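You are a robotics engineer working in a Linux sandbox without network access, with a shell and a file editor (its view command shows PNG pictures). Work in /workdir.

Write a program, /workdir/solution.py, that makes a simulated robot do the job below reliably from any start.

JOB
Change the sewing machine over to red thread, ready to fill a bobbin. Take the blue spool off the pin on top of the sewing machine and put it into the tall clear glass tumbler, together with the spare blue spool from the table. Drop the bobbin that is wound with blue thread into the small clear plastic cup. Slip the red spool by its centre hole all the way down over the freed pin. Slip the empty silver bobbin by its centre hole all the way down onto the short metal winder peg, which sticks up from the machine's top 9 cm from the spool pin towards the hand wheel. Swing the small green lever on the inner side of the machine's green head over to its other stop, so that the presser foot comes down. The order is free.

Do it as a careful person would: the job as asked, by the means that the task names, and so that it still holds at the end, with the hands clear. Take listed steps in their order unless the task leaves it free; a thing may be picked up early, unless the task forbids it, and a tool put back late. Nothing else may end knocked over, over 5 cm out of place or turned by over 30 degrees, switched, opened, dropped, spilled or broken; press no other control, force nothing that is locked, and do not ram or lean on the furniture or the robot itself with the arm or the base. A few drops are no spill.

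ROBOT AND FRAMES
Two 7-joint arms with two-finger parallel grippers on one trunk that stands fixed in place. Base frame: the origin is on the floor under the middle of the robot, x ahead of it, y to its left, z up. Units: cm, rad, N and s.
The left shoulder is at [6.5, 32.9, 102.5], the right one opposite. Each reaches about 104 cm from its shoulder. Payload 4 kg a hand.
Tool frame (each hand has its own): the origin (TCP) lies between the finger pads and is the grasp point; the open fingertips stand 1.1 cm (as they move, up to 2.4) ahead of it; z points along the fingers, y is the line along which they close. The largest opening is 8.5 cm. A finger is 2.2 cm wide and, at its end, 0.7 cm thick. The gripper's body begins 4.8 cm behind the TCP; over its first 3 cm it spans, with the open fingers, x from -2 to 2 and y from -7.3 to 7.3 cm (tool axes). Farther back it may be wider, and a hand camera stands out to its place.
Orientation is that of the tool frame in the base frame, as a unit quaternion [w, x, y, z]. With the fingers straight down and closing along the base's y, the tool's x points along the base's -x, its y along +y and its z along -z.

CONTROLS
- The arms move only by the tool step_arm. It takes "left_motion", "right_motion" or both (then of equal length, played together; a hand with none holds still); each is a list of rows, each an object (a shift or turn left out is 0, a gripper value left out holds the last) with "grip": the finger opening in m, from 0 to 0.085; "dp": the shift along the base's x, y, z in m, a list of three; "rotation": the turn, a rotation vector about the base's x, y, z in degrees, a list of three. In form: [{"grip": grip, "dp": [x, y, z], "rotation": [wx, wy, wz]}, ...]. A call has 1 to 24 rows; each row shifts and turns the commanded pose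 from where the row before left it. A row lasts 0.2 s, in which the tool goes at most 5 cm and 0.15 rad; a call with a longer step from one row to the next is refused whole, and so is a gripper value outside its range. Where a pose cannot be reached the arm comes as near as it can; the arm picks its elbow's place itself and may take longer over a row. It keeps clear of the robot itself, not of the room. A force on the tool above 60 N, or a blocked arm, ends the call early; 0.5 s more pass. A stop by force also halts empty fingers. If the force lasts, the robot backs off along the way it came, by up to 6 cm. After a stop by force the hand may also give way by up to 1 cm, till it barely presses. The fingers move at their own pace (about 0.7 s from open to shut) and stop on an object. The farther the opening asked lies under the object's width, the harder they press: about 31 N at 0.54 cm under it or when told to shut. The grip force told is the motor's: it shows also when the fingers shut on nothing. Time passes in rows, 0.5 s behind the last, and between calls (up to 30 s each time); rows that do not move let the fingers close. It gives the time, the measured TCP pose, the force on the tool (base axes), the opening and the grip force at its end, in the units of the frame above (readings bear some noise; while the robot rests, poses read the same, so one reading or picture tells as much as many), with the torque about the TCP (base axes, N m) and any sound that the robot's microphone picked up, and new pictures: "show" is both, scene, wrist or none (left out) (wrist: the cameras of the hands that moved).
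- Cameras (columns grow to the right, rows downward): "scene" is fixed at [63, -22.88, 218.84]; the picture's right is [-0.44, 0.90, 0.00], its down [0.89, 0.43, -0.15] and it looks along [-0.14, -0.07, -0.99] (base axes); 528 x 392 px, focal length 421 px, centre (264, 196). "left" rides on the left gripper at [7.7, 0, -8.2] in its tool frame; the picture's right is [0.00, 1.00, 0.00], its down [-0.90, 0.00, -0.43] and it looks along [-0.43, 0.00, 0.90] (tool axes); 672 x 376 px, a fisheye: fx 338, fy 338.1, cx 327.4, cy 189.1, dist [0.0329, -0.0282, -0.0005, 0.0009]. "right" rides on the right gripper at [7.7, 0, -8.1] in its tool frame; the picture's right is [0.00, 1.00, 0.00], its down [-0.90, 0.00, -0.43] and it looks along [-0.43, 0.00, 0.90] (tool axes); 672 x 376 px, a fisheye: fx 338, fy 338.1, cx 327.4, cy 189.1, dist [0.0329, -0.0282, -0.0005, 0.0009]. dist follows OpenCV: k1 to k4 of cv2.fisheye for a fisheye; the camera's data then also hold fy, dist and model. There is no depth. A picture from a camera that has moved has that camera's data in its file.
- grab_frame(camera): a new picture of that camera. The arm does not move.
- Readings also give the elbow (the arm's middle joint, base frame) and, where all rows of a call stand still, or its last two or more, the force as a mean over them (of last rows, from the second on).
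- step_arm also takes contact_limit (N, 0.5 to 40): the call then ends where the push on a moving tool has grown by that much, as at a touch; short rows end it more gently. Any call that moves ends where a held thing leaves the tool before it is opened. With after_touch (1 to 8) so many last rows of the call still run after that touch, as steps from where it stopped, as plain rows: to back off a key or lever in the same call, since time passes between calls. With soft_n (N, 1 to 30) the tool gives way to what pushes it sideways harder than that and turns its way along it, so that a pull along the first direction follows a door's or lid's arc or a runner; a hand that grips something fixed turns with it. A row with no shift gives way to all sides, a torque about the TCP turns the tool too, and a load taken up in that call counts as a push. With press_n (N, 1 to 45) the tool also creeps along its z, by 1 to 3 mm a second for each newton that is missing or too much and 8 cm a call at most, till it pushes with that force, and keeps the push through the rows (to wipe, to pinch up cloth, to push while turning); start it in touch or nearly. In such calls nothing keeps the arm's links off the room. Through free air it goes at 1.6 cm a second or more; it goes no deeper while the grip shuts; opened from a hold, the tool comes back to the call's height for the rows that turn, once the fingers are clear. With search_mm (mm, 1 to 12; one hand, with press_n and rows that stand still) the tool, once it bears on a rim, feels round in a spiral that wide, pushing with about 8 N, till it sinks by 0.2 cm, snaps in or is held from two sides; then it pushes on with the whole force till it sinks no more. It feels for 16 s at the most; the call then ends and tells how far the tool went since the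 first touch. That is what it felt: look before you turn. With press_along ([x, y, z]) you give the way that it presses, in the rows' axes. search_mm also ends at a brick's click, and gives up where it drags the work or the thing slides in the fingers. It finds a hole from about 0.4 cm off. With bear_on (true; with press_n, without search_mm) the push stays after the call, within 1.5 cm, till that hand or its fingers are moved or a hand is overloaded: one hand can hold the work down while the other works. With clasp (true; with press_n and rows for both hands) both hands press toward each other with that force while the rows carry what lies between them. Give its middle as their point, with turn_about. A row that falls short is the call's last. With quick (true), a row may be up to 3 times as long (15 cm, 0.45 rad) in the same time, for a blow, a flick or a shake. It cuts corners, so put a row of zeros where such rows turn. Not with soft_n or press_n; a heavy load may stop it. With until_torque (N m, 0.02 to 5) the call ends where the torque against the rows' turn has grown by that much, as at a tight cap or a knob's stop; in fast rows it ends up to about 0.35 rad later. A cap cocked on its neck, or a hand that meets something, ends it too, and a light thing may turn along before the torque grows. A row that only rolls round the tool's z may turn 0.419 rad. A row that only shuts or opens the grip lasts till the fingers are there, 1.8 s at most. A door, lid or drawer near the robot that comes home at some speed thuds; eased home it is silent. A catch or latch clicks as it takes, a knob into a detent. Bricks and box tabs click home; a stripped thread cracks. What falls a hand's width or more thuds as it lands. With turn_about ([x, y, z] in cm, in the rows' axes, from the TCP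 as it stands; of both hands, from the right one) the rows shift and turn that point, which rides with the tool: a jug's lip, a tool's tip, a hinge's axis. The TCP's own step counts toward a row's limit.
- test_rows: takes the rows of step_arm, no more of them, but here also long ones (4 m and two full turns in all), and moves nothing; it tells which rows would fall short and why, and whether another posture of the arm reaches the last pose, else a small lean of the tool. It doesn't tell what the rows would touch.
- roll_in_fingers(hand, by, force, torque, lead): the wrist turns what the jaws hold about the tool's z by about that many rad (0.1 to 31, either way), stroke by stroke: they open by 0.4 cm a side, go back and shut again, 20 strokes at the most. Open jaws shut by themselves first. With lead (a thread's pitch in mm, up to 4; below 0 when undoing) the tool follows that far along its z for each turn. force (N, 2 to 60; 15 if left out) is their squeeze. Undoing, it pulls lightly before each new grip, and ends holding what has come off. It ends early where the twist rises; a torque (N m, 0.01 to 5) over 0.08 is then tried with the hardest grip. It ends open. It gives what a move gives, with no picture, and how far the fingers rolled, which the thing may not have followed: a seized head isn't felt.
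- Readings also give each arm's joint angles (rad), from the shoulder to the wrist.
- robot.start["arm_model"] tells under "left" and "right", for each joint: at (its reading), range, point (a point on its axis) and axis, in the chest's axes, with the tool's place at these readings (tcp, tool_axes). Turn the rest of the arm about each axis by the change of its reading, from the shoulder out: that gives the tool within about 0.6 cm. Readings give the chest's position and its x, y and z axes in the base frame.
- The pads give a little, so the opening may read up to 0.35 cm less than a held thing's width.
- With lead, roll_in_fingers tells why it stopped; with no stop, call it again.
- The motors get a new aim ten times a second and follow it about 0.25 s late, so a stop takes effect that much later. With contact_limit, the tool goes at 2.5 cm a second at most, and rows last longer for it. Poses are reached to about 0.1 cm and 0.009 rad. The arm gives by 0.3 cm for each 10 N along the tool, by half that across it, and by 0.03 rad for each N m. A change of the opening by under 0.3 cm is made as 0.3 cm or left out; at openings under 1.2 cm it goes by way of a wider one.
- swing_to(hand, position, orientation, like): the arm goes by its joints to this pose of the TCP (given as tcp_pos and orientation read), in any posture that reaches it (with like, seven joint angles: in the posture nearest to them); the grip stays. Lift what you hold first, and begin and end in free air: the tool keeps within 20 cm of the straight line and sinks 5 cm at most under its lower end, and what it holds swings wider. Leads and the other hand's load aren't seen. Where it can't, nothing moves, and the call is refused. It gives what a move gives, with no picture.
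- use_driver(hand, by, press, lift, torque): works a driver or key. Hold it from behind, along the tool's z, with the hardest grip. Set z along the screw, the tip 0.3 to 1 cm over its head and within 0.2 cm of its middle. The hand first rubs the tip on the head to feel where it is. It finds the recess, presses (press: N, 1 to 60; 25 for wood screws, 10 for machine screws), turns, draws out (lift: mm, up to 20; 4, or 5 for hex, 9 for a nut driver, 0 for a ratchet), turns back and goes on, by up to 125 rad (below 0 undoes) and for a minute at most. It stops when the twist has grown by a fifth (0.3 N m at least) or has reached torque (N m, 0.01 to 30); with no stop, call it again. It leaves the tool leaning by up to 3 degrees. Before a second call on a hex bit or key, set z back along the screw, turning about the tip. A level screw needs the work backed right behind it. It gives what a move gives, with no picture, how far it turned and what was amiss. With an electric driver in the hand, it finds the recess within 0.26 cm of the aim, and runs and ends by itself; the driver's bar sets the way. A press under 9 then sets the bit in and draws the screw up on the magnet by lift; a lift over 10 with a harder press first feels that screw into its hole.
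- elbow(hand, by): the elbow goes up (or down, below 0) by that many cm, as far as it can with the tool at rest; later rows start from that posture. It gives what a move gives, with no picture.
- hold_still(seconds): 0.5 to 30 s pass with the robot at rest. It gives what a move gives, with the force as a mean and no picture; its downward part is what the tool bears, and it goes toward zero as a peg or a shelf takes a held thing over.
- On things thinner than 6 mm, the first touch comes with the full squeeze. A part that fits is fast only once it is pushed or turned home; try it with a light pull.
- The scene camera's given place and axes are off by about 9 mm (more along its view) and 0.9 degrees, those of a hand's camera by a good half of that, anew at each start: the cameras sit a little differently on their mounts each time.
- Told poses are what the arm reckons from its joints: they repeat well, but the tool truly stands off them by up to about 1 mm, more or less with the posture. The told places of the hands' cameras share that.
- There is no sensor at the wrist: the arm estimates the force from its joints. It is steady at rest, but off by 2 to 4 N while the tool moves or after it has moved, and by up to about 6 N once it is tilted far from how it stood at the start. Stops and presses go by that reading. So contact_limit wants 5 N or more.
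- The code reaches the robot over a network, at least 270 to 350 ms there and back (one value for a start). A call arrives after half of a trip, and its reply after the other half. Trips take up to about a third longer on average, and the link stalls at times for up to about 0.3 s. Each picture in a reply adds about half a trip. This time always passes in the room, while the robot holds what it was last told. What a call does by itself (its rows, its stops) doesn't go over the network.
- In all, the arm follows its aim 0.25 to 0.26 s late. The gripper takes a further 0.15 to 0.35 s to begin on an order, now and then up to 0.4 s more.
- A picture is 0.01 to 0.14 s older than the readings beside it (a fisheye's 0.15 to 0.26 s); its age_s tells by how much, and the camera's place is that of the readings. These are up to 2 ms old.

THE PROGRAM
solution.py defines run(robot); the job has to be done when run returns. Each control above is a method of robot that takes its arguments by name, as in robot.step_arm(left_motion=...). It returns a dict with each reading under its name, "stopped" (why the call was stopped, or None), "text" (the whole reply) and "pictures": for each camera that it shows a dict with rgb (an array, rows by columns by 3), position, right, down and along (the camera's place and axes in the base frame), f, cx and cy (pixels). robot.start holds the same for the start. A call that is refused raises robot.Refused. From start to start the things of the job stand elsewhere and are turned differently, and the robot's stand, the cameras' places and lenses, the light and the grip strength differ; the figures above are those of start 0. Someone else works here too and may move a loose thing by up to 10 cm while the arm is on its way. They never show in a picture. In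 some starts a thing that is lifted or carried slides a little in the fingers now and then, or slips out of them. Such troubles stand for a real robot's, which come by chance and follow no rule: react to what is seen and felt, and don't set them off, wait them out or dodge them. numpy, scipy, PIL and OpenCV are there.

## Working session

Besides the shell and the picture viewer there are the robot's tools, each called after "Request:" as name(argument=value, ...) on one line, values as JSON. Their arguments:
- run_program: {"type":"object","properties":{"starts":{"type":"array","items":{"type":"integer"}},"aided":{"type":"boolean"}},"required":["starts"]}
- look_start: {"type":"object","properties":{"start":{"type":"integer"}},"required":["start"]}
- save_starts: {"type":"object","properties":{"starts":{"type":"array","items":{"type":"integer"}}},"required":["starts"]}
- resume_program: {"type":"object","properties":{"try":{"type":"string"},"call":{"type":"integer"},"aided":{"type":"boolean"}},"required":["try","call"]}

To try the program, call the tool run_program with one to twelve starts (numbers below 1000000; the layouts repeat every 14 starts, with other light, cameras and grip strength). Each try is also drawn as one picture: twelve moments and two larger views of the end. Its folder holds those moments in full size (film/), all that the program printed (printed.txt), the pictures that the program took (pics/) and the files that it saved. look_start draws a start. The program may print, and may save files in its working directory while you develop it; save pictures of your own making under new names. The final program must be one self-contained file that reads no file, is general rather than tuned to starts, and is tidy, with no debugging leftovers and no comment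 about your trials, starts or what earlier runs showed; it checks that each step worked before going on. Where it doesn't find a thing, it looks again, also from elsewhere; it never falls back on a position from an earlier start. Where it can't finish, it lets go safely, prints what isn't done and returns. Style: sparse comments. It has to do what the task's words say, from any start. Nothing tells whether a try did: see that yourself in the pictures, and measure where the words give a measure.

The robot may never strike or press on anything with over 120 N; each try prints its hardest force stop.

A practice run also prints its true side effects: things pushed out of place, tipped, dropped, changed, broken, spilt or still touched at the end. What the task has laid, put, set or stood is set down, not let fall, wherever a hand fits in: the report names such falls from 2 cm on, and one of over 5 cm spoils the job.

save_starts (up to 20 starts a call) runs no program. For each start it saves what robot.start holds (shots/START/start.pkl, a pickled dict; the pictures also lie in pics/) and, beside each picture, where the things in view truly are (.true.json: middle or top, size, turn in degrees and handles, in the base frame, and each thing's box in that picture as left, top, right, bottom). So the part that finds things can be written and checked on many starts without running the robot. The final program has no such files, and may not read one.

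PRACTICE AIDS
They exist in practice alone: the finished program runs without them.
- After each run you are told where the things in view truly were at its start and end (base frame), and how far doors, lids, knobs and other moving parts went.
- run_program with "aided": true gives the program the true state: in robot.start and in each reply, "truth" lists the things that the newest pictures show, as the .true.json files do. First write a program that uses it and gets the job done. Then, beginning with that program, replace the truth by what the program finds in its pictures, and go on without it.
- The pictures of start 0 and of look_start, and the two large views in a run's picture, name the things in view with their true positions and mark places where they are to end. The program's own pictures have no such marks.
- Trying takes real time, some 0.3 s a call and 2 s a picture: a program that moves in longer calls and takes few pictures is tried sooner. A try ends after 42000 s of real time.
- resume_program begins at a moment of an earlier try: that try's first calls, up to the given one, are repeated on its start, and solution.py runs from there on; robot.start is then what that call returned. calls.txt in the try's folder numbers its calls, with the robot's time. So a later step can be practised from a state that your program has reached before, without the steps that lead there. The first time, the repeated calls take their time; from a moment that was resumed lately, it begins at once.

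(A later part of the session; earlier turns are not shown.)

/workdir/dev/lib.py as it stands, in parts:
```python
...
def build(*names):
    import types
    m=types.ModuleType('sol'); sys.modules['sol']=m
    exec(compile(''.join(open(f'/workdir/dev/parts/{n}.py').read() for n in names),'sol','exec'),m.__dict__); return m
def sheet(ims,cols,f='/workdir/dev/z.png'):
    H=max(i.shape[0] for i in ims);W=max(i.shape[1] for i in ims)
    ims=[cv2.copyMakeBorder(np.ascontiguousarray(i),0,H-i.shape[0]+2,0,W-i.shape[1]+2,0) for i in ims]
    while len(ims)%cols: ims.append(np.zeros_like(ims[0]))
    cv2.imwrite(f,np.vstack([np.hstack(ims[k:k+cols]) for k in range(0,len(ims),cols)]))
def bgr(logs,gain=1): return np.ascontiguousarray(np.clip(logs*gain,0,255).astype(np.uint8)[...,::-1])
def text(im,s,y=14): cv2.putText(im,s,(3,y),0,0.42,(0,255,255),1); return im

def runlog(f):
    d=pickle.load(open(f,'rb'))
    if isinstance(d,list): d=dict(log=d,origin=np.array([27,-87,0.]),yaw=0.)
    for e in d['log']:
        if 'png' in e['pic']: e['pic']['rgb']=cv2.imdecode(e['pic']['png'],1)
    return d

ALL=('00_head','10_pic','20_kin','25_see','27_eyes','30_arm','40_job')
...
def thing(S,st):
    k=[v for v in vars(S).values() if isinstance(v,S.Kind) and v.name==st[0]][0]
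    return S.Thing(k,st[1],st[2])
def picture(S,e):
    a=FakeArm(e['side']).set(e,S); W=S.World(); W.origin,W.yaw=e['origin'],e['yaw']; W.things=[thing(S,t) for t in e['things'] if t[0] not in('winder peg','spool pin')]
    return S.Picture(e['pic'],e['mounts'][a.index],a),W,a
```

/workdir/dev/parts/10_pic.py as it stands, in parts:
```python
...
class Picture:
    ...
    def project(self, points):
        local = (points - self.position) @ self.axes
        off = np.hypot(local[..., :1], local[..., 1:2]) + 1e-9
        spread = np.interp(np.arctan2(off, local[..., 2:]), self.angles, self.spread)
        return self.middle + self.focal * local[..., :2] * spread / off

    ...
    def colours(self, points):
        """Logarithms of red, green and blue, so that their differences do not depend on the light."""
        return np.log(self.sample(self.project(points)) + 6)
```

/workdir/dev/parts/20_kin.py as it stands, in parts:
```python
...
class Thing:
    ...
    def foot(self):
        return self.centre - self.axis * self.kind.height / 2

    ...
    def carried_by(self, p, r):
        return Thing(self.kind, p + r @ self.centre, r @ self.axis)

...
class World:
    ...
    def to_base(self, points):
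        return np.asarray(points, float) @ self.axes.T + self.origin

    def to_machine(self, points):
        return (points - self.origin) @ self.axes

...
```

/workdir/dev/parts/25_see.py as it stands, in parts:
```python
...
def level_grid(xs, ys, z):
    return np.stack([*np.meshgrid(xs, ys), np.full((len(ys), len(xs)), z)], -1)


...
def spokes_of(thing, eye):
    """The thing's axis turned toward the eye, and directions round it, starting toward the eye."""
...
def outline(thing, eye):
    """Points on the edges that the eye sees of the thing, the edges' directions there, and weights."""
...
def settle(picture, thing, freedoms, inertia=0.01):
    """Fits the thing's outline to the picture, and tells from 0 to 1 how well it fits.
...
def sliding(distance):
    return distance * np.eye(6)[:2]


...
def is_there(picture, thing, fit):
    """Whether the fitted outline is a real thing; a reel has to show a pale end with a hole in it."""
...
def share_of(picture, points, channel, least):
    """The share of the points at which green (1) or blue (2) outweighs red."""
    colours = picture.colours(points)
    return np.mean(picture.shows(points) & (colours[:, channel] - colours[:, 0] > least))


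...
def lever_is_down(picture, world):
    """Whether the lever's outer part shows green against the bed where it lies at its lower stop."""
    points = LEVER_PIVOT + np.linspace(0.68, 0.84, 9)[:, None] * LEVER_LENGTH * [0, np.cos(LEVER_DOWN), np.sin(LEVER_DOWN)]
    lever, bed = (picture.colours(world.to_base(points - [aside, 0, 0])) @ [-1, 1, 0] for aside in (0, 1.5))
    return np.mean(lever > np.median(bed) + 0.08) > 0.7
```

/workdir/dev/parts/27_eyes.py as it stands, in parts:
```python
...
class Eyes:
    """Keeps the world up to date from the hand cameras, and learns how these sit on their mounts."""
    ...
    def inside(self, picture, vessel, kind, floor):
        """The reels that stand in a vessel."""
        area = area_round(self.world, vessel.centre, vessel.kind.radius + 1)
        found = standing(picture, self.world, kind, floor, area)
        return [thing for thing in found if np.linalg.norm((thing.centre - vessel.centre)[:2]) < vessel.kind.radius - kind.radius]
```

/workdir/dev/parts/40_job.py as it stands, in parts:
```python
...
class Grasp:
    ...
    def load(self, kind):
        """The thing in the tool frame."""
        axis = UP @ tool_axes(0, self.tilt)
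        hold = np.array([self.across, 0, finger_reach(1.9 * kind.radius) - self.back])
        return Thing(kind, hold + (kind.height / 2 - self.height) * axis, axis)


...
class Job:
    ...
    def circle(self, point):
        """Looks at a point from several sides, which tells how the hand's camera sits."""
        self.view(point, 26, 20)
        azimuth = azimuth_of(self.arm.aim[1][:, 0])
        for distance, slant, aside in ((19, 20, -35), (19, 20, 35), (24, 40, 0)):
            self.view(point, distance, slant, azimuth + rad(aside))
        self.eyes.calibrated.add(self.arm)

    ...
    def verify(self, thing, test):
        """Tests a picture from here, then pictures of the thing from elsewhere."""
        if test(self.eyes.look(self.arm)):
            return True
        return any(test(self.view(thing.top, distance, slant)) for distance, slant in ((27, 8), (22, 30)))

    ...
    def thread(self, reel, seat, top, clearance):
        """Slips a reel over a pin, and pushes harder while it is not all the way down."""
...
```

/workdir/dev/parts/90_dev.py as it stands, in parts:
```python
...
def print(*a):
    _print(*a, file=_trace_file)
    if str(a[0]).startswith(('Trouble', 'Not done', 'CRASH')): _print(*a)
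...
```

```bash
cd /workdir/dev; grep -n "lower_foot" -A12 ../runs/018_start7/trace.txt | head -40; python3 - <<'E'
from lib import *
for s in (7,8,12):
    d=runlog(f'/workdir/runs/018_start{s}/log.pkl'); L=d['log']
    print(s,len(L),[ (k,e['tag']) for k,e in enumerate(L) if 'lower' in e['tag'] or 'verify' in e['tag']])
E
```

```text
183:lower_foot t 387.1
184-    reach left az -120 q [ 0.34 -1.03  1.66  2.03 -0.27  0.58  1.58] cpu0.3
185-    feel False left [-0.03 -0.03  0.14] cpu0.0
186-    creep True left [-0.04 -0.04  2.62] lag [-0.05 -0.04  0.5 ] F [ 2.8 -0.4 11.8] cpu0.0
187-Trouble: the lever is not down
188-recover t 404.9
189:lower_foot t 406.4
190-    reach left az -120 q [ 0.34 -1.03  1.66  2.03 -0.28  0.58  1.59] cpu0.2
191-    feel False left [-0.05 -0.06  0.1 ] cpu0.0
192-    creep True left [-0.06 -0.07  2.57] lag [-0.07 -0.07  0.45] F [-1.6 -3.1 11.6] cpu0.0
193-Trouble: the lever is not down
194-recover t 419.6
195:lower_foot t 421.2
196-    reach left az -120 q [ 0.34 -1.03  1.66  2.03 -0.28  0.58  1.59] cpu0.2
197-    feel False left [-0.04 -0.04  0.12] cpu0.0
198-    creep True left [-0.04 -0.04  2.59] lag [-0.05 -0.04  0.47] F [-0.5 -3.3  9.7] cpu0.0
199-Trouble: the lever is not down
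200-recover t 434.5
201:lower_foot t 436.0
202-    reach left az -120 q [ 0.34 -1.03  1.67  2.03 -0.29  0.58  1.6 ] cpu0.2
203-    feel False left [-0.   -0.08  0.12] cpu0.0
204-    creep True left [-0.01 -0.09  2.59] lag [-0.02 -0.09  0.47] F [-0.9 -3.8 12. ] cpu0.0
205-Trouble: the lever is not down
206-recover t 449.3
207:lower_foot t 450.7
208-    reach left az -120 q [ 0.34 -1.03  1.66  2.03 -0.28  0.58  1.59] cpu0.2
209-    feel False left [-0.03 -0.04  0.13] cpu0.0
210-    creep True left [-0.04 -0.04  2.61] lag [-0.05 -0.04  0.49] F [-1.3 -1.8 10.9] cpu0.0
211-Trouble: the lever is not down
212-recover t 464.0
213:lower_foot t 465.4
214-    reach left az -120 q [ 0.34 -1.03  1.67  2.03 -0.29  0.58  1.6 ] cpu0.2
215-    feel False left [-0.04 -0.1   0.1 ] cpu0.0
216-    creep True left [-0.05 -0.1   2.58] lag [-0.06 -0.1   0.46] F [-0.4 -4.1 11.2] cpu0.0
217-Trouble: the lever is not down
218-recover t 478.7
219-    park left cpu0.0
220-Not done: presser foot down
221-mounts [[ 1.08  0.92 -0.46  0.33 -0.16  0.17]
222- [-0.   -0.    0.   -0.   -0.   -0.  ]] end t 493.4
7 63 [(21, 'run.stow.verify'), (28, 'run.stow.verify'), (35, 'mount_spool.thread.verify'), (42, 'mount_bobbin.thread.verify'), (43, 'thread.verify.view'), (54, 'run.drop_bobbin.verify'), (55, 'drop_bobbin.verify.view'), (56, 'drop_bobbin.verify.view'), (57, '<module>.run.lower_foot'), (58, '<module>.run.lower_foot'), (59, '<module>.run.lower_foot'), (60, '<module>.run.lower_foot'), (61, '<module>.run.lower_foot'), (62, '<module>.run.lower_foot')]
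8 110 [(19, 'run.stow.verify'), (26, 'run.stow.verify'), (33, 'mount_spool.thread.verify'), (40, 'mount_bobbin.thread.verify'), (41, 'thread.verify.view'), (42, 'thread.verify.view'), (70, '<module>.run.lower_foot')]
12 110 [(16, 'run.stow.verify'), (23, 'run.stow.verify'), (30, 'mount_spool.thread.verify'), (37, 'mount_bobbin.thread.verify'), (38, 'thread.verify.view'), (39, 'thread.verify.view'), (46, 'mount_bobbin.thread.verify'), (53, 'run.drop_bobbin.verify'), (54, 'drop_bobbin.verify.view'), (55, 'drop_bobbin.verify.view'), (68, '<module>.run.lower_foot')]
```

```bash
cd /workdir/dev; cat > d1.py <<'E'
from lib import *
S=build(*ALL)
ims=[]
for f in sorted(glob.glob('/workdir/runs/01[678]_start*/log.pkl')):
    L=runlog(f)['log']
    for k,e in enumerate(L):
        if 'lower_foot' in e['tag'] and 'view' not in e['tag']:
            P,W,a=picture(S,e)
            pts=lambda ang: S.LEVER_PIVOT+np.linspace(0.68,0.84,9)[:,None]*S.LEVER_LENGTH*[0,np.cos(ang),np.sin(ang)]
            im=bgr(P.rgb)
            for ang,c in((S.LEVER_DOWN,(0,0,255)),(S.LEVER_UP,(255,0,0))):
                for aside in (0,1.5):
                    for u in P.project(W.to_base(pts(ang)-[aside,0,0]))[::4]: cv2.circle(im,tuple(int(x) for x in u),1,c,-1)
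            c=P.project(W.to_base(S.LEVER_PIVOT+[0,3,0])).astype(int)
            x0,y0=max(c[0]-130,0),max(c[1]-110,0)
            lv,bd=(P.colours(W.to_base(pts(S.LEVER_DOWN) - [aside, 0, 0])) @ [-1, 1, 0] for aside in (0, 1.5))
            print(f[14:26],k,S.lever_is_down(P,W),lv,np.median(bd).round(2))
            ims.append(text(im[y0:y0+220,x0:x0+260].copy(),f[14:26]+str(S.lever_is_down(P,W))))
            break
sheet(ims,5)
E
python3 d1.py
```

```text
016_start1/l 58 True [0.12 0.13 0.12 0.12 0.11 0.1  0.1  0.09 0.09] -0.07
016_start2/l 47 True [0.2  0.19 0.19 0.19 0.18 0.19 0.19 0.19 0.19] -0.02
016_start3/l 45 True [0.14 0.14 0.15 0.14 0.15 0.14 0.14 0.15 0.15] -0.06
017_start0/l 47 True [0.13 0.13 0.15 0.14 0.14 0.14 0.14 0.14 0.14] -0.06
017_start1/l 37 True [0.11 0.11 0.1  0.1  0.08 0.07 0.06 0.05 0.04] -0.07
017_start4/l 45 True [0.15 0.15 0.13 0.14 0.14 0.15 0.17 0.17 0.15] -0.06
017_start5/l 52 True [0.19 0.19 0.19 0.19 0.19 0.18 0.19 0.19 0.19] -0.04
017_start6/l 48 True [0.14 0.14 0.15 0.14 0.15 0.15 0.16 0.16 0.16] -0.05
017_start7/l 63 True [0.23 0.22 0.23 0.22 0.22 0.22 0.2  0.2  0.22] -0.0
018_start1/l 44 True [0.13 0.13 0.13 0.13 0.13 0.13 0.13 0.14 0.14] -0.08
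018_start10/ 51 True [0.16 0.15 0.14 0.15 0.15 0.15 0.14 0.14 0.14] -0.06
018_start11/ 53 True [0.17 0.17 0.16 0.17 0.17 0.17 0.17 0.16 0.16] -0.02
018_start12/ 68 True [0.16 0.17 0.16 0.16 0.16 0.15 0.11 0.07 0.02] 0.01
018_start13/ 63 True [0.15 0.14 0.14 0.14 0.15 0.15 0.15 0.16 0.16] -0.07
018_start7/l 57 False [0.15 0.08 0.04 0.02 0.02 0.03 0.02 0.02 0.02] -0.0
018_start8/l 70 True [0.13 0.12 0.13 0.13 0.14 0.15 0.13 0.14 0.13] -0.05
018_start9/l 54 True [0.12 0.12 0.13 0.13 0.13 0.12 0.12 0.13 0.13] -0.06
```

View /workdir/dev/z.png

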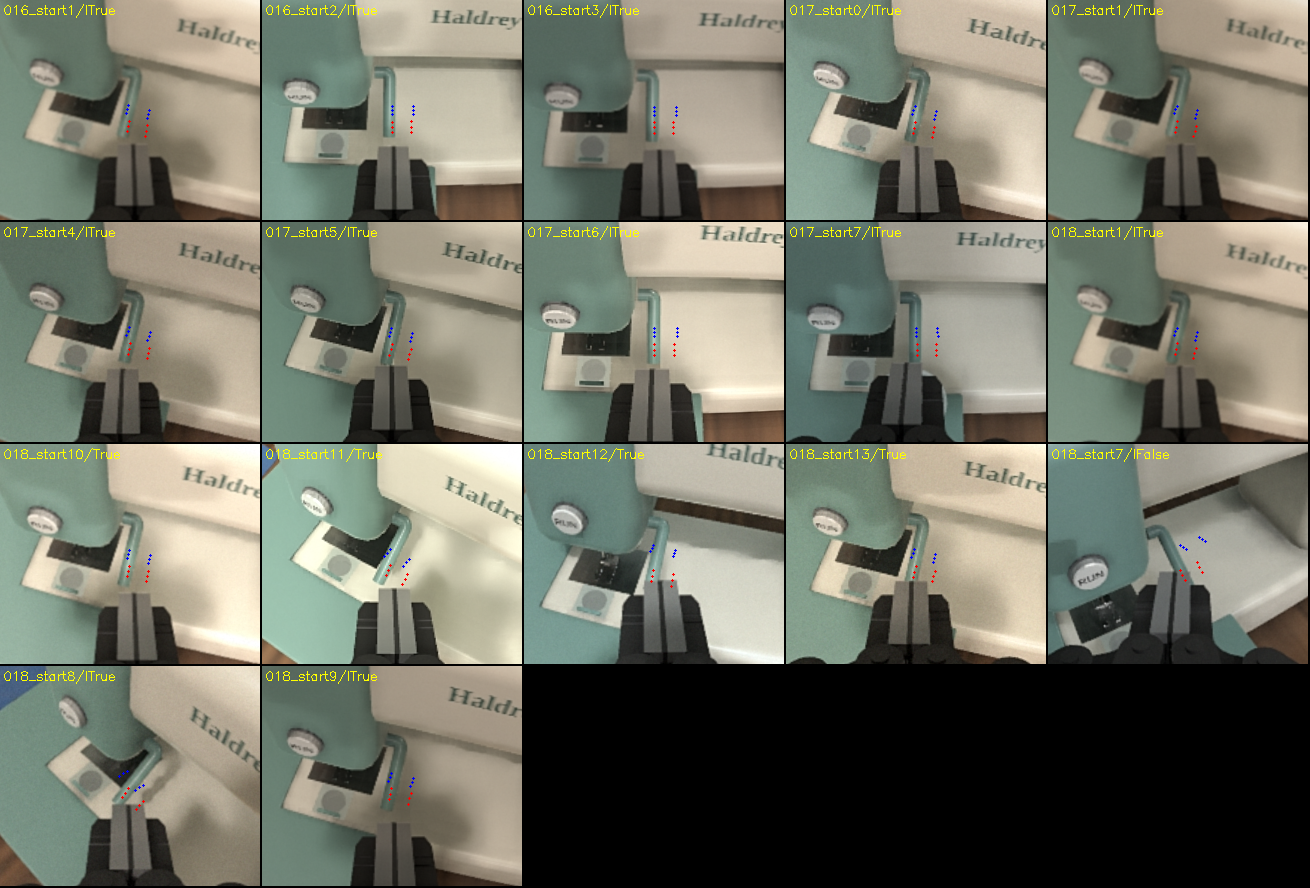

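```bash
cd /workdir/dev; cat > d2.py <<'E'
from lib import *
S=build(*ALL)
ims=[]
for f in sorted(glob.glob('/workdir/runs/01[678]_start*/log.pkl')):
    L=runlog(f)['log']; last=None
    for k,e in enumerate(L):
        if e['tag']=='mount_bobbin.thread.verify' or (e['tag']=='thread.verify.view' and last=='b'):
            last='b'
            P,W,a=picture(S,e)
            reel=[t for t in W.things if t.kind.name=='empty bobbin'][0]
            found,fit=S.settle(P,reel,[*S.sliding(0.08),[0,0,1.2,0,0,0]])
            c=P.project(reel.centre); z=4
            M=np.array([[z,0,100-z*c[0]],[0,z,90-z*c[1]]])
            im=cv2.warpAffine(bgr(P.rgb),M,(200,180),flags=cv2.INTER_CUBIC)
            pts,_,w=S.outline(found,P.position)
            for u in P.project(pts[w>0])[::3]: cv2.circle(im,tuple(int(x) for x in M@[*u,1]),1,(0,0,255),-1)
            axis,sp=S.spokes_of(found,P.position); near=found.top
            face=np.median(P.colours(near+0.68*1.05*sp),0); hole=np.percentile(P.colours(near+0.5*0.32*sp),30,axis=0)
            print(f[14:26],k,round(fit,2),S.is_there(P,found,fit),(found.centre-reel.centre),face,face-hole)
            ims.append(text(text(im,f[14:26]+f' {k}'),f'{fit:.2f} {S.is_there(P,found,fit)} {found.foot[2]:.2f}',175))
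        elif 'verify' not in e['tag']: last=None
sheet(ims,7)
E
python3 d2.py
```

```text
016_start0/l 79 0.66 True [-0.08 -0.01 -0.05] [4.97 4.96 4.87] [0.43 0.45 0.46]
016_start1/l 56 0.53 False [0.03 0.01 0.42] [4.94 4.87 4.75] [0.22 0.23 0.22]
016_start1/l 57 0.56 True [ 0.03 -0.01  0.14] [4.88 4.84 4.73] [0.31 0.31 0.33]
016_start2/l 37 0.63 True [ 0.   -0.02 -0.12] [4.88 4.89 4.79] [0.38 0.5  0.49]
016_start3/l 37 0.59 True [-0.06 -0.04  0.3 ] [4.81 4.81 4.72] [0.44 0.43 0.42]
017_start0/l 37 0.64 False [-0.01 -0.03  0.05] [5.02 5.   4.91] [0.1  0.12 0.09]
017_start0/l 38 0.57 True [-0.05  0.03  0.3 ] [5.08 5.05 4.97] [0.33 0.35 0.37]
017_start1/l 36 0.58 True [ 0.   -0.02  0.18] [4.97 4.92 4.8 ] [0.44 0.46 0.47]
017_start4/l 37 0.63 True [0.02 0.   0.  ] [4.98 4.95 4.83] [0.37 0.38 0.36]
017_start5/l 37 0.66 True [0.01 0.03 0.  ] [4.91 4.9  4.79] [0.29 0.29 0.25]
017_start6/l 38 0.64 True [-0.02 -0.04 -0.12] [4.91 4.9  4.79] [0.38 0.43 0.42]
017_start7/l 40 0.56 False [ 0.   -0.04  0.3 ] [4.79 4.81 4.78] [0.22 0.23 0.25]
017_start7/l 41 0.53 True [-0.09 -0.02  0.24] [4.64 4.67 4.63] [0.35 0.33 0.33]
018_start1/l 36 0.57 True [ 0.04 -0.04  0.  ] [4.89 4.84 4.73] [0.47 0.48 0.45]
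018_start10/ 43 0.62 True [ 0.01 -0.03  0.18] [5.   4.97 4.88] [0.46 0.47 0.48]
018_start11/ 43 0.64 True [ 0.07 -0.02  0.12] [5.02 5.06 4.93] [0.33 0.33 0.32]
018_start12/ 37 0.66 False [ 0.   -0.04  0.  ] [4.87 4.93 4.87] [0.22 0.21 0.2 ]
018_start12/ 38 0.58 True [0.02 0.07 0.55] [4.87 4.91 4.85] [0.27 0.29 0.3 ]
018_start12/ 39 0.61 True [-0.03  0.02 -0.34] [4.59 4.59 4.5 ] [0.35 0.35 0.34]
018_start12/ 46 0.67 True [ 0.01 -0.02  0.11] [4.88 4.94 4.88] [0.26 0.31 0.29]
018_start13/ 53 0.62 False [0.04 0.09 0.18] [4.89 4.9  4.79] [0.03 0.01 0.01]
018_start13/ 54 0.56 False [0.   0.04 0.  ] [4.78 4.77 4.67] [0.16 0.15 0.16]
018_start13/ 55 0.65 True [ 0.08  0.09 -0.18] [4.67 4.62 4.49] [0.26 0.26 0.29]
018_start7/l 42 0.55 False [ 0.04 -0.04  0.3 ] [4.76 4.78 4.75] [0.19 0.2  0.22]
018_start7/l 43 0.56 True [ 0.   -0.02  0.  ] [4.7  4.74 4.7 ] [0.45 0.45 0.47]
018_start8/l 40 0.55 False [0.11 0.04 0.36] [5.03 4.99 4.89] [0.23 0.23 0.24]
018_start8/l 41 0.53 False [0.13 0.07 0.2 ] [4.9  4.88 4.78] [0.2  0.21 0.21]
018_start8/l 42 0.63 False [ 0.09 -0.01 -0.05] [4.51 4.45 4.32] [ 0.03  0.01 -0.01]
018_start9/l 46 0.65 True [ 0.02 -0.02  0.01] [4.89 4.88 4.77] [0.27 0.29 0.26]
```

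View /workdir/dev/z.png

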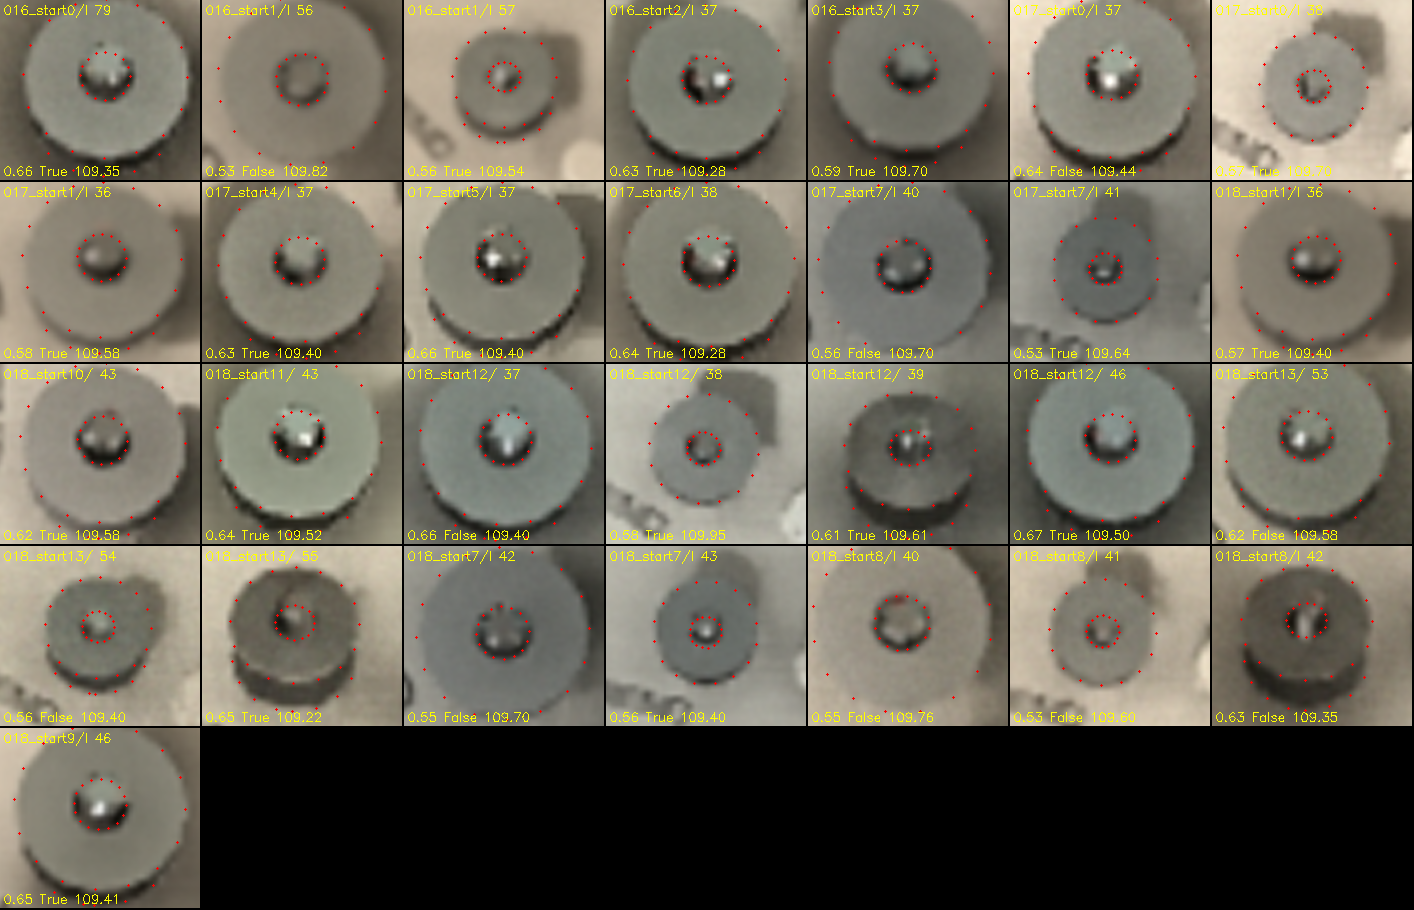

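```bash
cd /workdir/dev; cat > d3.py <<'E'
from lib import *
S=build(*ALL)
ims=[]
for f in sorted(glob.glob('/workdir/runs/01[678]_start*/log.pkl')):
    L=runlog(f)['log']; last=None
    for k,e in enumerate(L):
        if 'drop_bobbin.verify' in e['tag']:
            P,W,a=picture(S,e)
            cup=[t for t in W.things if t.kind.name=='cup'][0]
            E=S.Eyes(None,W)
            ins=E.inside(P,cup,S.BLUE_BOBBIN,S.CUP_FLOOR)
            c=P.project(cup.foot+[0,0,1.5]); z=2.2
            M=np.array([[z,0,100-z*c[0]],[0,z,90-z*c[1]]])
            im=cv2.warpAffine(bgr(P.rgb),M,(200,180),flags=cv2.INTER_CUBIC)
            grid = S.level_grid(*[np.linspace(-0.5, 0.5, 21) * 3] * 2, 2).reshape(-1, 3)
            sh=S.share_of(P, cup.foot + grid, 2, 0.15)
            b=min((t for t in e['truth'] if t['name']=='bobbin'),key=lambda t:np.linalg.norm(t['centre']-cup.centre),default=None)
            if b: print(f[14:26],k,len(ins),round(sh,3),np.array(b['centre'])-cup.foot,b['tilt'])
            ims.append(text(text(im,f[14:26]+f' {k}'),f'{len(ins)} {sh:.3f}',175))
sheet(ims,7)
E
python3 d3.py
```

```text
016_start2/l 44 0 0.0 [-0.08  0.15  1.  ] 0
016_start2/l 45 0 0.0 [-0.08  0.16  1.  ] 0
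016_start2/l 46 1 0.0 [-0.08  0.15  1.  ] 0
016_start3/l 44 1 0.0 [ 0.1  -0.01  1.  ] 0
017_start0/l 45 0 0.0 [0.13 0.82 1.  ] 180
017_start0/l 46 1 0.0 [0.09 0.81 1.  ] 180
017_start4/l 44 1 0.0 [0.19 0.07 1.  ] 0
017_start5/l 49 0 0.0 [ 0.01 -0.04  1.  ] 0
017_start5/l 50 0 0.0 [ 0.01 -0.08  1.  ] 0
017_start5/l 51 1 0.0 [ 0.02 -0.08  1.  ] 0
017_start6/l 45 0 0.0 [ 0.04 -0.11  1.  ] 0
017_start6/l 46 0 0.0 [ 0.01 -0.16  1.  ] 0
017_start6/l 47 1 0.002 [ 0.05 -0.17  1.  ] 0
017_start7/l 48 0 0.0 [-3.39 -3.2   8.7 ] 0
017_start7/l 49 0 0.0 [-4.59 -4.7  15.6 ] 1
017_start7/l 50 0 0.0 [-7.49 -4.4   7.6 ] 21
018_start1/l 43 1 0.0 [ 0.43 -0.43  1.  ] 180
018_start10/ 50 0 0.132 [-0.85  0.91  1.3 ] 90
018_start11/ 50 0 0.0 [-0.31  0.81  1.  ] 0
018_start11/ 51 0 0.0 [-0.3   0.82  1.  ] 0
018_start11/ 52 1 0.005 [-0.3   0.85  1.  ] 0
018_start12/ 53 0 0.0 [-0.    1.21  1.  ] 0
018_start12/ 54 0 0.0 [0.02 1.19 1.  ] 0
018_start12/ 55 0 0.0 [-0.01  1.21  1.  ] 0
018_start13/ 62 1 0.0 [-1.16 -0.12  1.  ] 0
018_start7/l 54 0 0.0 [-0.05 -0.02  1.  ] 0
018_start7/l 55 0 0.0 [-0.06 -0.06  1.  ] 0
018_start7/l 56 1 0.002 [-0.08 -0.06  1.  ] 0
018_start9/l 53 0 0.168 [-0.55  0.87  1.3 ] 90
```

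View /workdir/dev/z.png

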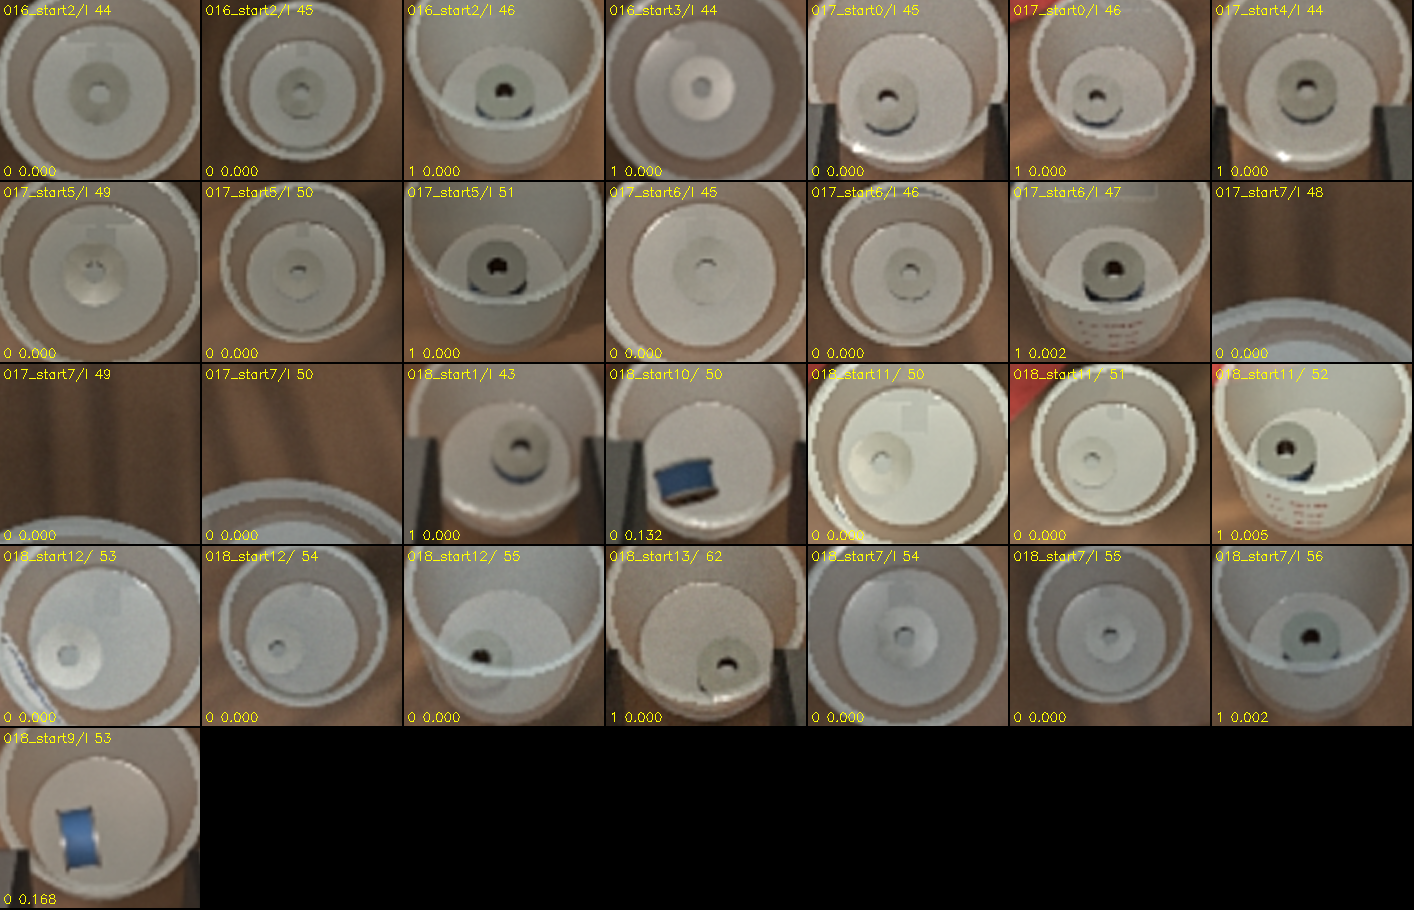

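```bash
cd /workdir/runs; for s in 7 8 10; do echo "=== $s"; grep -n -B9 -A6 "left the tool" 018_start$s/trace.txt | cut -c1-230; done; grep -n "bobbin" 018_start8/*.txt | grep -v trace | head
```

```text
=== 7
143-    is_seated True cpu0.0
144-drop_bobbin t 328.5
145-    choose ([('l', 25), ('l', 10)], ('left', 25)) cpu0.5
146-pick blue bobbin left tilt25 t 328.5
147-    reach left az -45 q [-0.98  0.31  0.79  2.03 -0.56  0.52  0.57] cpu0.4
148-  [44] t336 fetch.pick.approach l cpu0.3: blue_bobbin[0.04 0.08] yaw 44.8
149-  [45] t339 fetch.pick.approach l cpu0.3: blue_bobbin[0.05 0.09] yaw 44.8
150-    feel False left [-0.05 -0.08  0.01] cpu0.0
151-    load[46] [-0.44  0.05  2.2 ] pitch 25.0 change [0.04 0.05 0.02] 0.0 op 2.05 err [ 0.07 -0.01  0.01] tilt 0 believed 0
152:   STOPPED stopped in row 5 (left hand): the held thing left the tool; the commanded pose is now the measured one t 348.5
153-   SOUND heard: thud t 348.5
154-Trouble: the blue bobbin left the fingers
155-recover t 348.5
156-lose blue bobbin t 348.5
157-drop_bobbin t 349.6
158-    reach left az -90 q [-0.39 -1.    1.77  2.04  0.02  0.78  1.53] cpu0.1
=== 8
175-recover t 396.0
176-drop_bobbin t 397.8
177-    choose ([('r', 25), ('r', 10)], ('right', 25)) cpu0.3
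178-pick blue bobbin right tilt25 t 397.8
179-    reach right az -55 q [-1.12  0.36 -0.63  1.95  0.7   0.59 -0.93] cpu0.9
180-  [55] t405 fetch.pick.approach r cpu0.4: cup[-0.02 -0.04] blue_bobbin[ 0.   -0.04] yaw 44.7
181-  [56] t408 fetch.pick.approach r cpu0.4: cup[-0.04 -0.  ] blue_bobbin[-0.   -0.04] yaw 44.7
182-    feel False left [ 0.01  0.05 -0.  ] cpu0.0
183-    load[57] [-0.42  0.03  2.21] pitch 25.0 change [0.05 0.03 0.03] 0.0 op 1.82 err [ 0.   -0.07 -0.  ] tilt 1 believed 0
184:   STOPPED stopped in row 2 (right hand): the held thing left the tool; the commanded pose is now the measured one t 417.3
185-   SOUND heard: thud t 417.3
186-Trouble: the blue bobbin left the fingers
187-recover t 417.3
188-lose blue bobbin t 417.3
189-   SOUND heard: thud, thud, thud t 418.3
190-drop_bobbin t 418.3
=== 10
75-  [27] t173 fetch.pick.approach r cpu0.4: tumbler[-0.01  0.09] red_spool[-0.09 -0.05] empty_bobbin[-0.04 -0.03] yaw 44.7
76-  [28] t176 fetch.pick.approach r cpu0.5: tumbler[0.04 0.09] blue_bobbin[0.16 0.04] empty_bobbin[ 0.03 -0.03] yaw 44.7
77-    reach right az 45 q [ 0.37  0.73  0.82  1.79 -1.31  1.67  2.52] cpu0.1
78-  [29] t180 approach.search.view r cpu0.7: tumbler[0.02 0.08] empty_bobbin[-0.02 -0.04] red_spool[-0.03 -0.03] yaw 44.7
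79-    reach right az 55 q [ 0.59  0.66  0.84  1.8  -1.18  1.52  2.45] cpu0.3
80-  [30] t184 fetch.pick.approach r cpu0.4: tumbler[0.04 0.09] red_spool[ 0.03 -0.07] empty_bobbin[ 0.05 -0.03] yaw 44.7
81-  [31] t187 fetch.pick.approach r cpu0.6: red_spool[ 0.01 -0.07] empty_bobbin[ 0.05 -0.04] yaw 44.7
82-    feel False left [-0.02  0.01  0.01] cpu0.0
83-    load[32] [-0.83  0.01  1.84] pitch 45.0 change [0.02 0.01 0.02] -0.0 op 3.07 err [-0.02 -0.05  0.01] tilt 0 believed 0
84:   STOPPED stopped in row 3 (right hand): the held thing left the tool; the commanded pose is now the measured one t 196.5
85-   SOUND heard: thud t 196.5
86-Trouble: the red spool left the fingers
87-recover t 196.5
88-lose red spool t 196.5
89-mount_spool t 197.5
90-    reach right az 45 q [-0.02  0.57  0.41  1.92 -1.06  1.46  2.58] cpu0.1
91-  [33] t201 fetch.search.view r cpu0.8: empty_bobbin[ 0.01 -0.04] red_spool[-0.02 -0.04] yaw 44.7
92-    choose ([('r', 45)], ('right', 45)) cpu0.2
93-pick red spool right tilt45 t 200.7
94-    reach right az 55 q [ 0.3   0.56  0.37  1.78 -1.02  1.28  2.33] cpu0.3
95-  [34] t206 fetch.pick.approach r cpu0.5: tumbler[0.05 0.09] empty_bobbin[ 0.04 -0.04] red_spool[ 0.02 -0.03] yaw 44.7
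96-  [35] t209 fetch.pick.approach r cpu0.6: empty_bobbin[ 0.06 -0.02] red_spool[-0.   -0.04] yaw 44.7
97-    feel False left [ 0.   -0.05  0.01] cpu0.0
98-    load[36] [-0.8  -0.01  1.88] pitch 45.0 change [ 0.05 -0.01  0.05] 0.0 op 2.88 err [-0.01 -0.02  0.04] tilt 0 believed 0
99:   STOPPED stopped in row 8 (right hand): the held thing left the tool; the commanded pose is now the measured one t 216.8
100-   SOUND heard: thud t 216.8
101-Trouble: the red spool left the fingers
102-recover t 216.8
103-lose red spool t 216.8
104-mount_bobbin t 217.9
105-    choose ([('r', 45), ('l', 45)], ('right', 45)) cpu0.4
018_start8/printed.txt:1:Trouble: the empty bobbin is not down on the winder peg
018_start8/printed.txt:2:Trouble: not found: empty bobbin
018_start8/printed.txt:3:Trouble: the blue bobbin left the fingers
018_start8/printed.txt:4:Trouble: not found: blue bobbin
018_start8/printed.txt:5:Trouble: not found: empty bobbin
018_start8/printed.txt:6:Trouble: not found: empty bobbin
018_start8/printed.txt:7:Trouble: not found: blue bobbin
018_start8/printed.txt:8:Trouble: not found: blue bobbin
018_start8/printed.txt:9:Trouble: not found: empty bobbin
018_start8/printed.txt:10:Trouble: not found: empty bobbin
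```

```bash
cd /workdir/runs; ls 018_start8 018_start8/film; grep -n " 41[0-9]\.\| 40[89]\." 018_start8/calls.txt | cut -c1-260; cd ../dev; python3 - <<'E'
from lib import *
S=build(*ALL)
for s,ks in ((7,(46,47)),(8,(57,58,59)),(10,(32,33,36,37,38))):
    L=runlog(f'/workdir/runs/018_start{s}/log.pkl')['log']
    for k in ks:
        e=L[k]; P,W,a=picture(S,e)
        print(s,k,e['t'],'tcp',W.to_machine(e['pose'][0]),[(t['name'][:6],W.to_machine(np.array(t['centre'])),t['tilt']) for t in e['truth'] if t['name'] in('bobbin','thread spool') and t['centre'][2]<100])
E
```

```text
018_start8:
calls.txt
film
film.png
log.pkl
pics
printed.txt
solution.py
trace.txt

018_start8/film:
00_0s.png
01_31s.png
02_73s.png
03_108s.png
04_157s.png
05_223s.png
06_351s.png
07_491s.png
08_644s.png
09_758s.png
10_889s.png
11_997s.png
223:223 408.2 s step_arm
224:224 408.5 s grab_frame
225:225 411.4 s step_arm
226:226 413.0 s step_arm
227:227 413.3 s grab_frame
228:228 415.9 s step_arm
229:229 417.3 s step_arm
230:230 418.3 s step_arm
7 46 343.8 tcp [34.03 24.21 82.79] [('thread', array([13.47, 29.57, 83.7 ]), 0), ('thread', array([16.23, 30.92, 83.7 ]), 0), ('bobbin', array([34.43, 23.84, 80.6 ]), 0)]
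7 47 354.8 tcp [33.45 46.74 96.22] [('thread', array([13.47, 29.57, 83.7 ]), 0), ('thread', array([16.23, 30.92, 83.7 ]), 0), ('bobbin', array([34.42, 25.26, 80.6 ]), 0)]
8 57 413.0 tcp [32.59 24.15 82.78] [('thread', array([15.54, 32.98, 83.7 ]), 0), ('thread', array([18.74, 33.09, 83.7 ]), 0), ('bobbin', array([32.88, 23.76, 80.6 ]), 1)]
8 58 421.2 tcp [36.99 44.23 96.24] []
8 59 423.6 tcp [26.98 41.88 96.23] []
10 32 192.0 tcp [-17.2   31.71  84.4 ] [('thread', array([11.43, 27.92, 83.7 ]), 0), ('thread', array([13.12, 30.76, 83.7 ]), 0), ('bobbin', array([36.26, 25.43, 80.6 ]), 0), ('thread', array([-16.73,  32.31,  82.5 ]), 0), ('bobbin', array([ 1.9 , 25.97, 80.6 ]), 0)]
10 33 200.7 tcp [-29.03  19.88  96.23] [('thread', array([11.43, 27.92, 83.7 ]), 0), ('thread', array([13.12, 30.76, 83.7 ]), 0), ('bobbin', array([36.26, 25.43, 80.6 ]), 0), ('thread', array([-16.59,  32.31,  82.5 ]), 0), ('bobbin', array([ 1.9 , 25.97, 80.6 ]), 0)]
10 36 213.7 tcp [-17.04  31.67  84.43] [('thread', array([11.43, 27.92, 83.7 ]), 0), ('thread', array([13.12, 30.76, 83.7 ]), 0), ('bobbin', array([36.26, 25.43, 80.6 ]), 0), ('thread', array([-16.59,  32.31,  82.5 ]), 0), ('bobbin', array([ 1.9 , 25.97, 80.6 ]), 0)]
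10 37 222.0 tcp [-4.6  24.73 95.  ] [('thread', array([11.43, 27.92, 83.7 ]), 0), ('thread', array([13.12, 30.76, 83.7 ]), 0), ('bobbin', array([36.26, 25.43, 80.6 ]), 0), ('thread', array([-16.66,  32.24,  82.5 ]), 0), ('bobbin', array([ 1.9 , 25.97, 80.6 ]), 0)]
10 38 225.4 tcp [ 1.02 25.81 85.48] [('thread', array([11.43, 27.92, 83.7 ]), 0), ('thread', array([13.12, 30.76, 83.7 ]), 0), ('bobbin', array([36.26, 25.43, 80.6 ]), 0), ('thread', array([-16.66,  32.24,  82.5 ]), 0), ('bobbin', array([ 1.9 , 25.97, 80.6 ]), 0)]
```

```bash
cd /workdir/runs; grep -n -B5 -A3 "MOVED" 018_start10/trace.txt | cut -c1-210 | head -24; echo; grep -n -B4 -A3 "MOVED" 018_start13/trace.txt | cut -c1-210 | head -40; echo; grep -n -B12 -A3 "met the tumbler" 018_start9/trace.txt | cut -c1-210
```

```text
11-  [6] t27 survey.circle.view r cpu0.6: blue_spool[-0.08 -0.08] winder_peg[0.   0.03] yaw 44.7
12-    reach right az 15 q [ 0.6   0.7   0.51  1.68 -1.73  0.88  2.04] cpu0.3
13-  [7] t32 survey.search.view r cpu0.7: tumbler[-0.03 -0.19] cup[-0.32 -0.28] blue_spool[-0.1  -0.29] blue_bobbin[-0.24 -0.35] empty_bobbin[-1.35 -1.5 ] yaw 44.8
14-    reach right az 15 q [ 0.46  0.47  0.58  2.17 -1.7   1.04  2.42] cpu0.4
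15-  [8] t36 survey.search.view r cpu0.8: red_spool[-0.09 -0.13] empty_bobbin[-0.14 -0.21] yaw 44.8
16:   MOVED empty bobbin [-23.59 -22.51   0.  ]
17-stow blue spool t 35.6
18-    choose ([('r', 29), ('l', 20), ('l', 10), ('r', 36), ('l', 29), ('l', 36), ('r', 43), ('r', 52), ('l', 43), ('l', 52)], ('left', 20)) cpu1.1
19-pick blue spool left tilt20 t 35.6

95-    reach right az -60 q [ 1.35  0.58  0.17  1.85 -2.02 -1.    0.88] cpu0.1
96-  [38] t223 approach.search.view r cpu0.7: tumbler[-0.07 -0.05] empty_bobbin[-0.03 -0.05] red_spool[-0.09  0.02] yaw 0.3
97-    reach right az -70 q [ 1.    0.55  0.19  1.78 -2.18 -0.82  1.17] cpu0.3
98-  [39] t229 fetch.pick.approach r cpu0.6: red_spool[-0.11  0.02] empty_bobbin[-0.03 -0.02] tumbler[10.6  -2.13] yaw 0.3
99:   MOVED tumbler [10.67 -2.08  0.  ]
100-  [40] t232 fetch.pick.approach r cpu0.5: red_spool[-0.11  0.  ] empty_bobbin[-0.01  0.01] yaw 0.3
101-    feel False left [-0.    0.01 -0.01] cpu0.0
102-    load[41] [-0.86  0.05  1.82] pitch 45.0 change [-0.01  0.05 -0.01] 0.0 op 3.09 err [-0.14 -0.02  0.02] tilt 0 believed 0
--
131-    choose ([('r', 45)], ('right', 45)) cpu0.2
132-pick empty bobbin right tilt45 t 292.2
133-    reach right az -10 q [-0.05  0.67 -0.62  1.71 -2.01 -0.18  2.38] cpu0.8
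134-  [46] t300 fetch.pick.approach r cpu0.5: empty_bobbin[-0.04 -0.04] tumbler[-0.07 -0.12] yaw 0.3
135:   MOVED tumbler [-10.67   2.02   0.  ]
136-  [47] t303 fetch.pick.approach r cpu0.5: empty_bobbin[-0.01 -0.05] yaw 0.3
137-    feel False left [ 0.01 -0.03 -0.07] cpu0.0
138-    load[48] [-0.79  0.03  2.13] pitch 45.0 change [0.   0.03 0.  ] 0.0 op 2.08 err [-0.06 -0.12 -0.07] tilt 0 believed 0

41-  [16] t102 fetch.pick.approach r cpu0.5: blue_spool[ 0.06 -0.04] winder_peg[ 0.03 -0.04] yaw 45.0
42-  [17] t105 fetch.pick.approach r cpu0.3: blue_spool[ 0.1  -0.04] winder_peg[ 0.01 -0.04] tumbler[ 0.02 -0.1 ] red_spool[ 0.04 -0.05] yaw 45.0
43-    feel False left [ 0.    0.04 -0.04] cpu0.0
44-    load[18] [-0.07  0.02  3.75] pitch 21.0 change [0.   0.02 0.  ] -0.0 op 2.99 err [ 0.09 -0.03  0.09] tilt 0 believed 0
45-    reach right az -32 q [-0.06  0.62 -0.69  1.42  0.79  1.14 -1.36] cpu0.3
46-    load[19] [-0.48  0.04  3.91] pitch 28.7 change [-0.41  0.02  0.16] 7.7 op 2.99 err [-0.2   0.18 -0.17] tilt 1 believed 8
47-  [19] t117 run.stow.approach r cpu0.5: tumbler[ 0.05 -0.07] red_spool[ 0.03 -0.08] empty_bobbin[ 0.06 -0.05] yaw 45.0
48-    count_spools (1, array([-1.37,  0.85, -0.  ])) cpu0.1
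49-    load[20] [-0.57  0.    3.86] pitch 28.7 change [-0.09 -0.04 -0.05] 0.0 op 2.99 err [-0.21  0.09 -0.24] tilt 8 believed 0
50-  [20] t120 run.stow.approach r cpu0.8: tumbler[ 0.04 -0.08] yaw 45.0
51-   STOPPED stopped in row 8 (right hand): the force on the tool changed by as much as was asked; the commanded pose now lies on the row's line, as far along as the tool got t 123.9
52-    feel True left [ 0.01 -0.03  1.82] cpu0.0
53:Trouble: the spool met the tumbler
54-recover t 123.9
55-set_down [-8. 32. 80.] t 125.4
56-    reach right az -45 q [ 0.09  0.34 -0.59  1.89  0.8   1.06 -1.87] cpu0.2
```

```bash
cd /workdir/dev; cat > d4.py <<'E'
from lib import *
S=build(*ALL)
ims=[]
for s,k in ((10,7),(13,39),(9,18),(9,19),(9,20),(9,21)):
    L=runlog(f'/workdir/runs/018_start{s}/log.pkl')['log']; e=L[k]
    P,W,a=picture(S,e); im=bgr(P.rgb)
    ts=list(W.things)
    if a.load: ts.append(a.load.carried_by(*a.pose))
    e2=L[k+1]
    ts2=[thing(S,t) for t in e2['things']]
    if e2['load'] and a.load: ts2.append(thing(S,e2['load']).carried_by(*a.pose))
    for group,c in((ts2,(0,0,255)),):
      for t in group:
        pts,_,w=S.outline(t,P.position)
        for u in P.project(pts[w>0])[::2]:
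            if np.abs(u).max()<2000: cv2.circle(im,tuple(int(x) for x in u),0,c,-1)
    ims.append(text(im,f'{s} {k}'))
sheet(ims,2)
E
python3 d4.py
```

```text
(no output)
```

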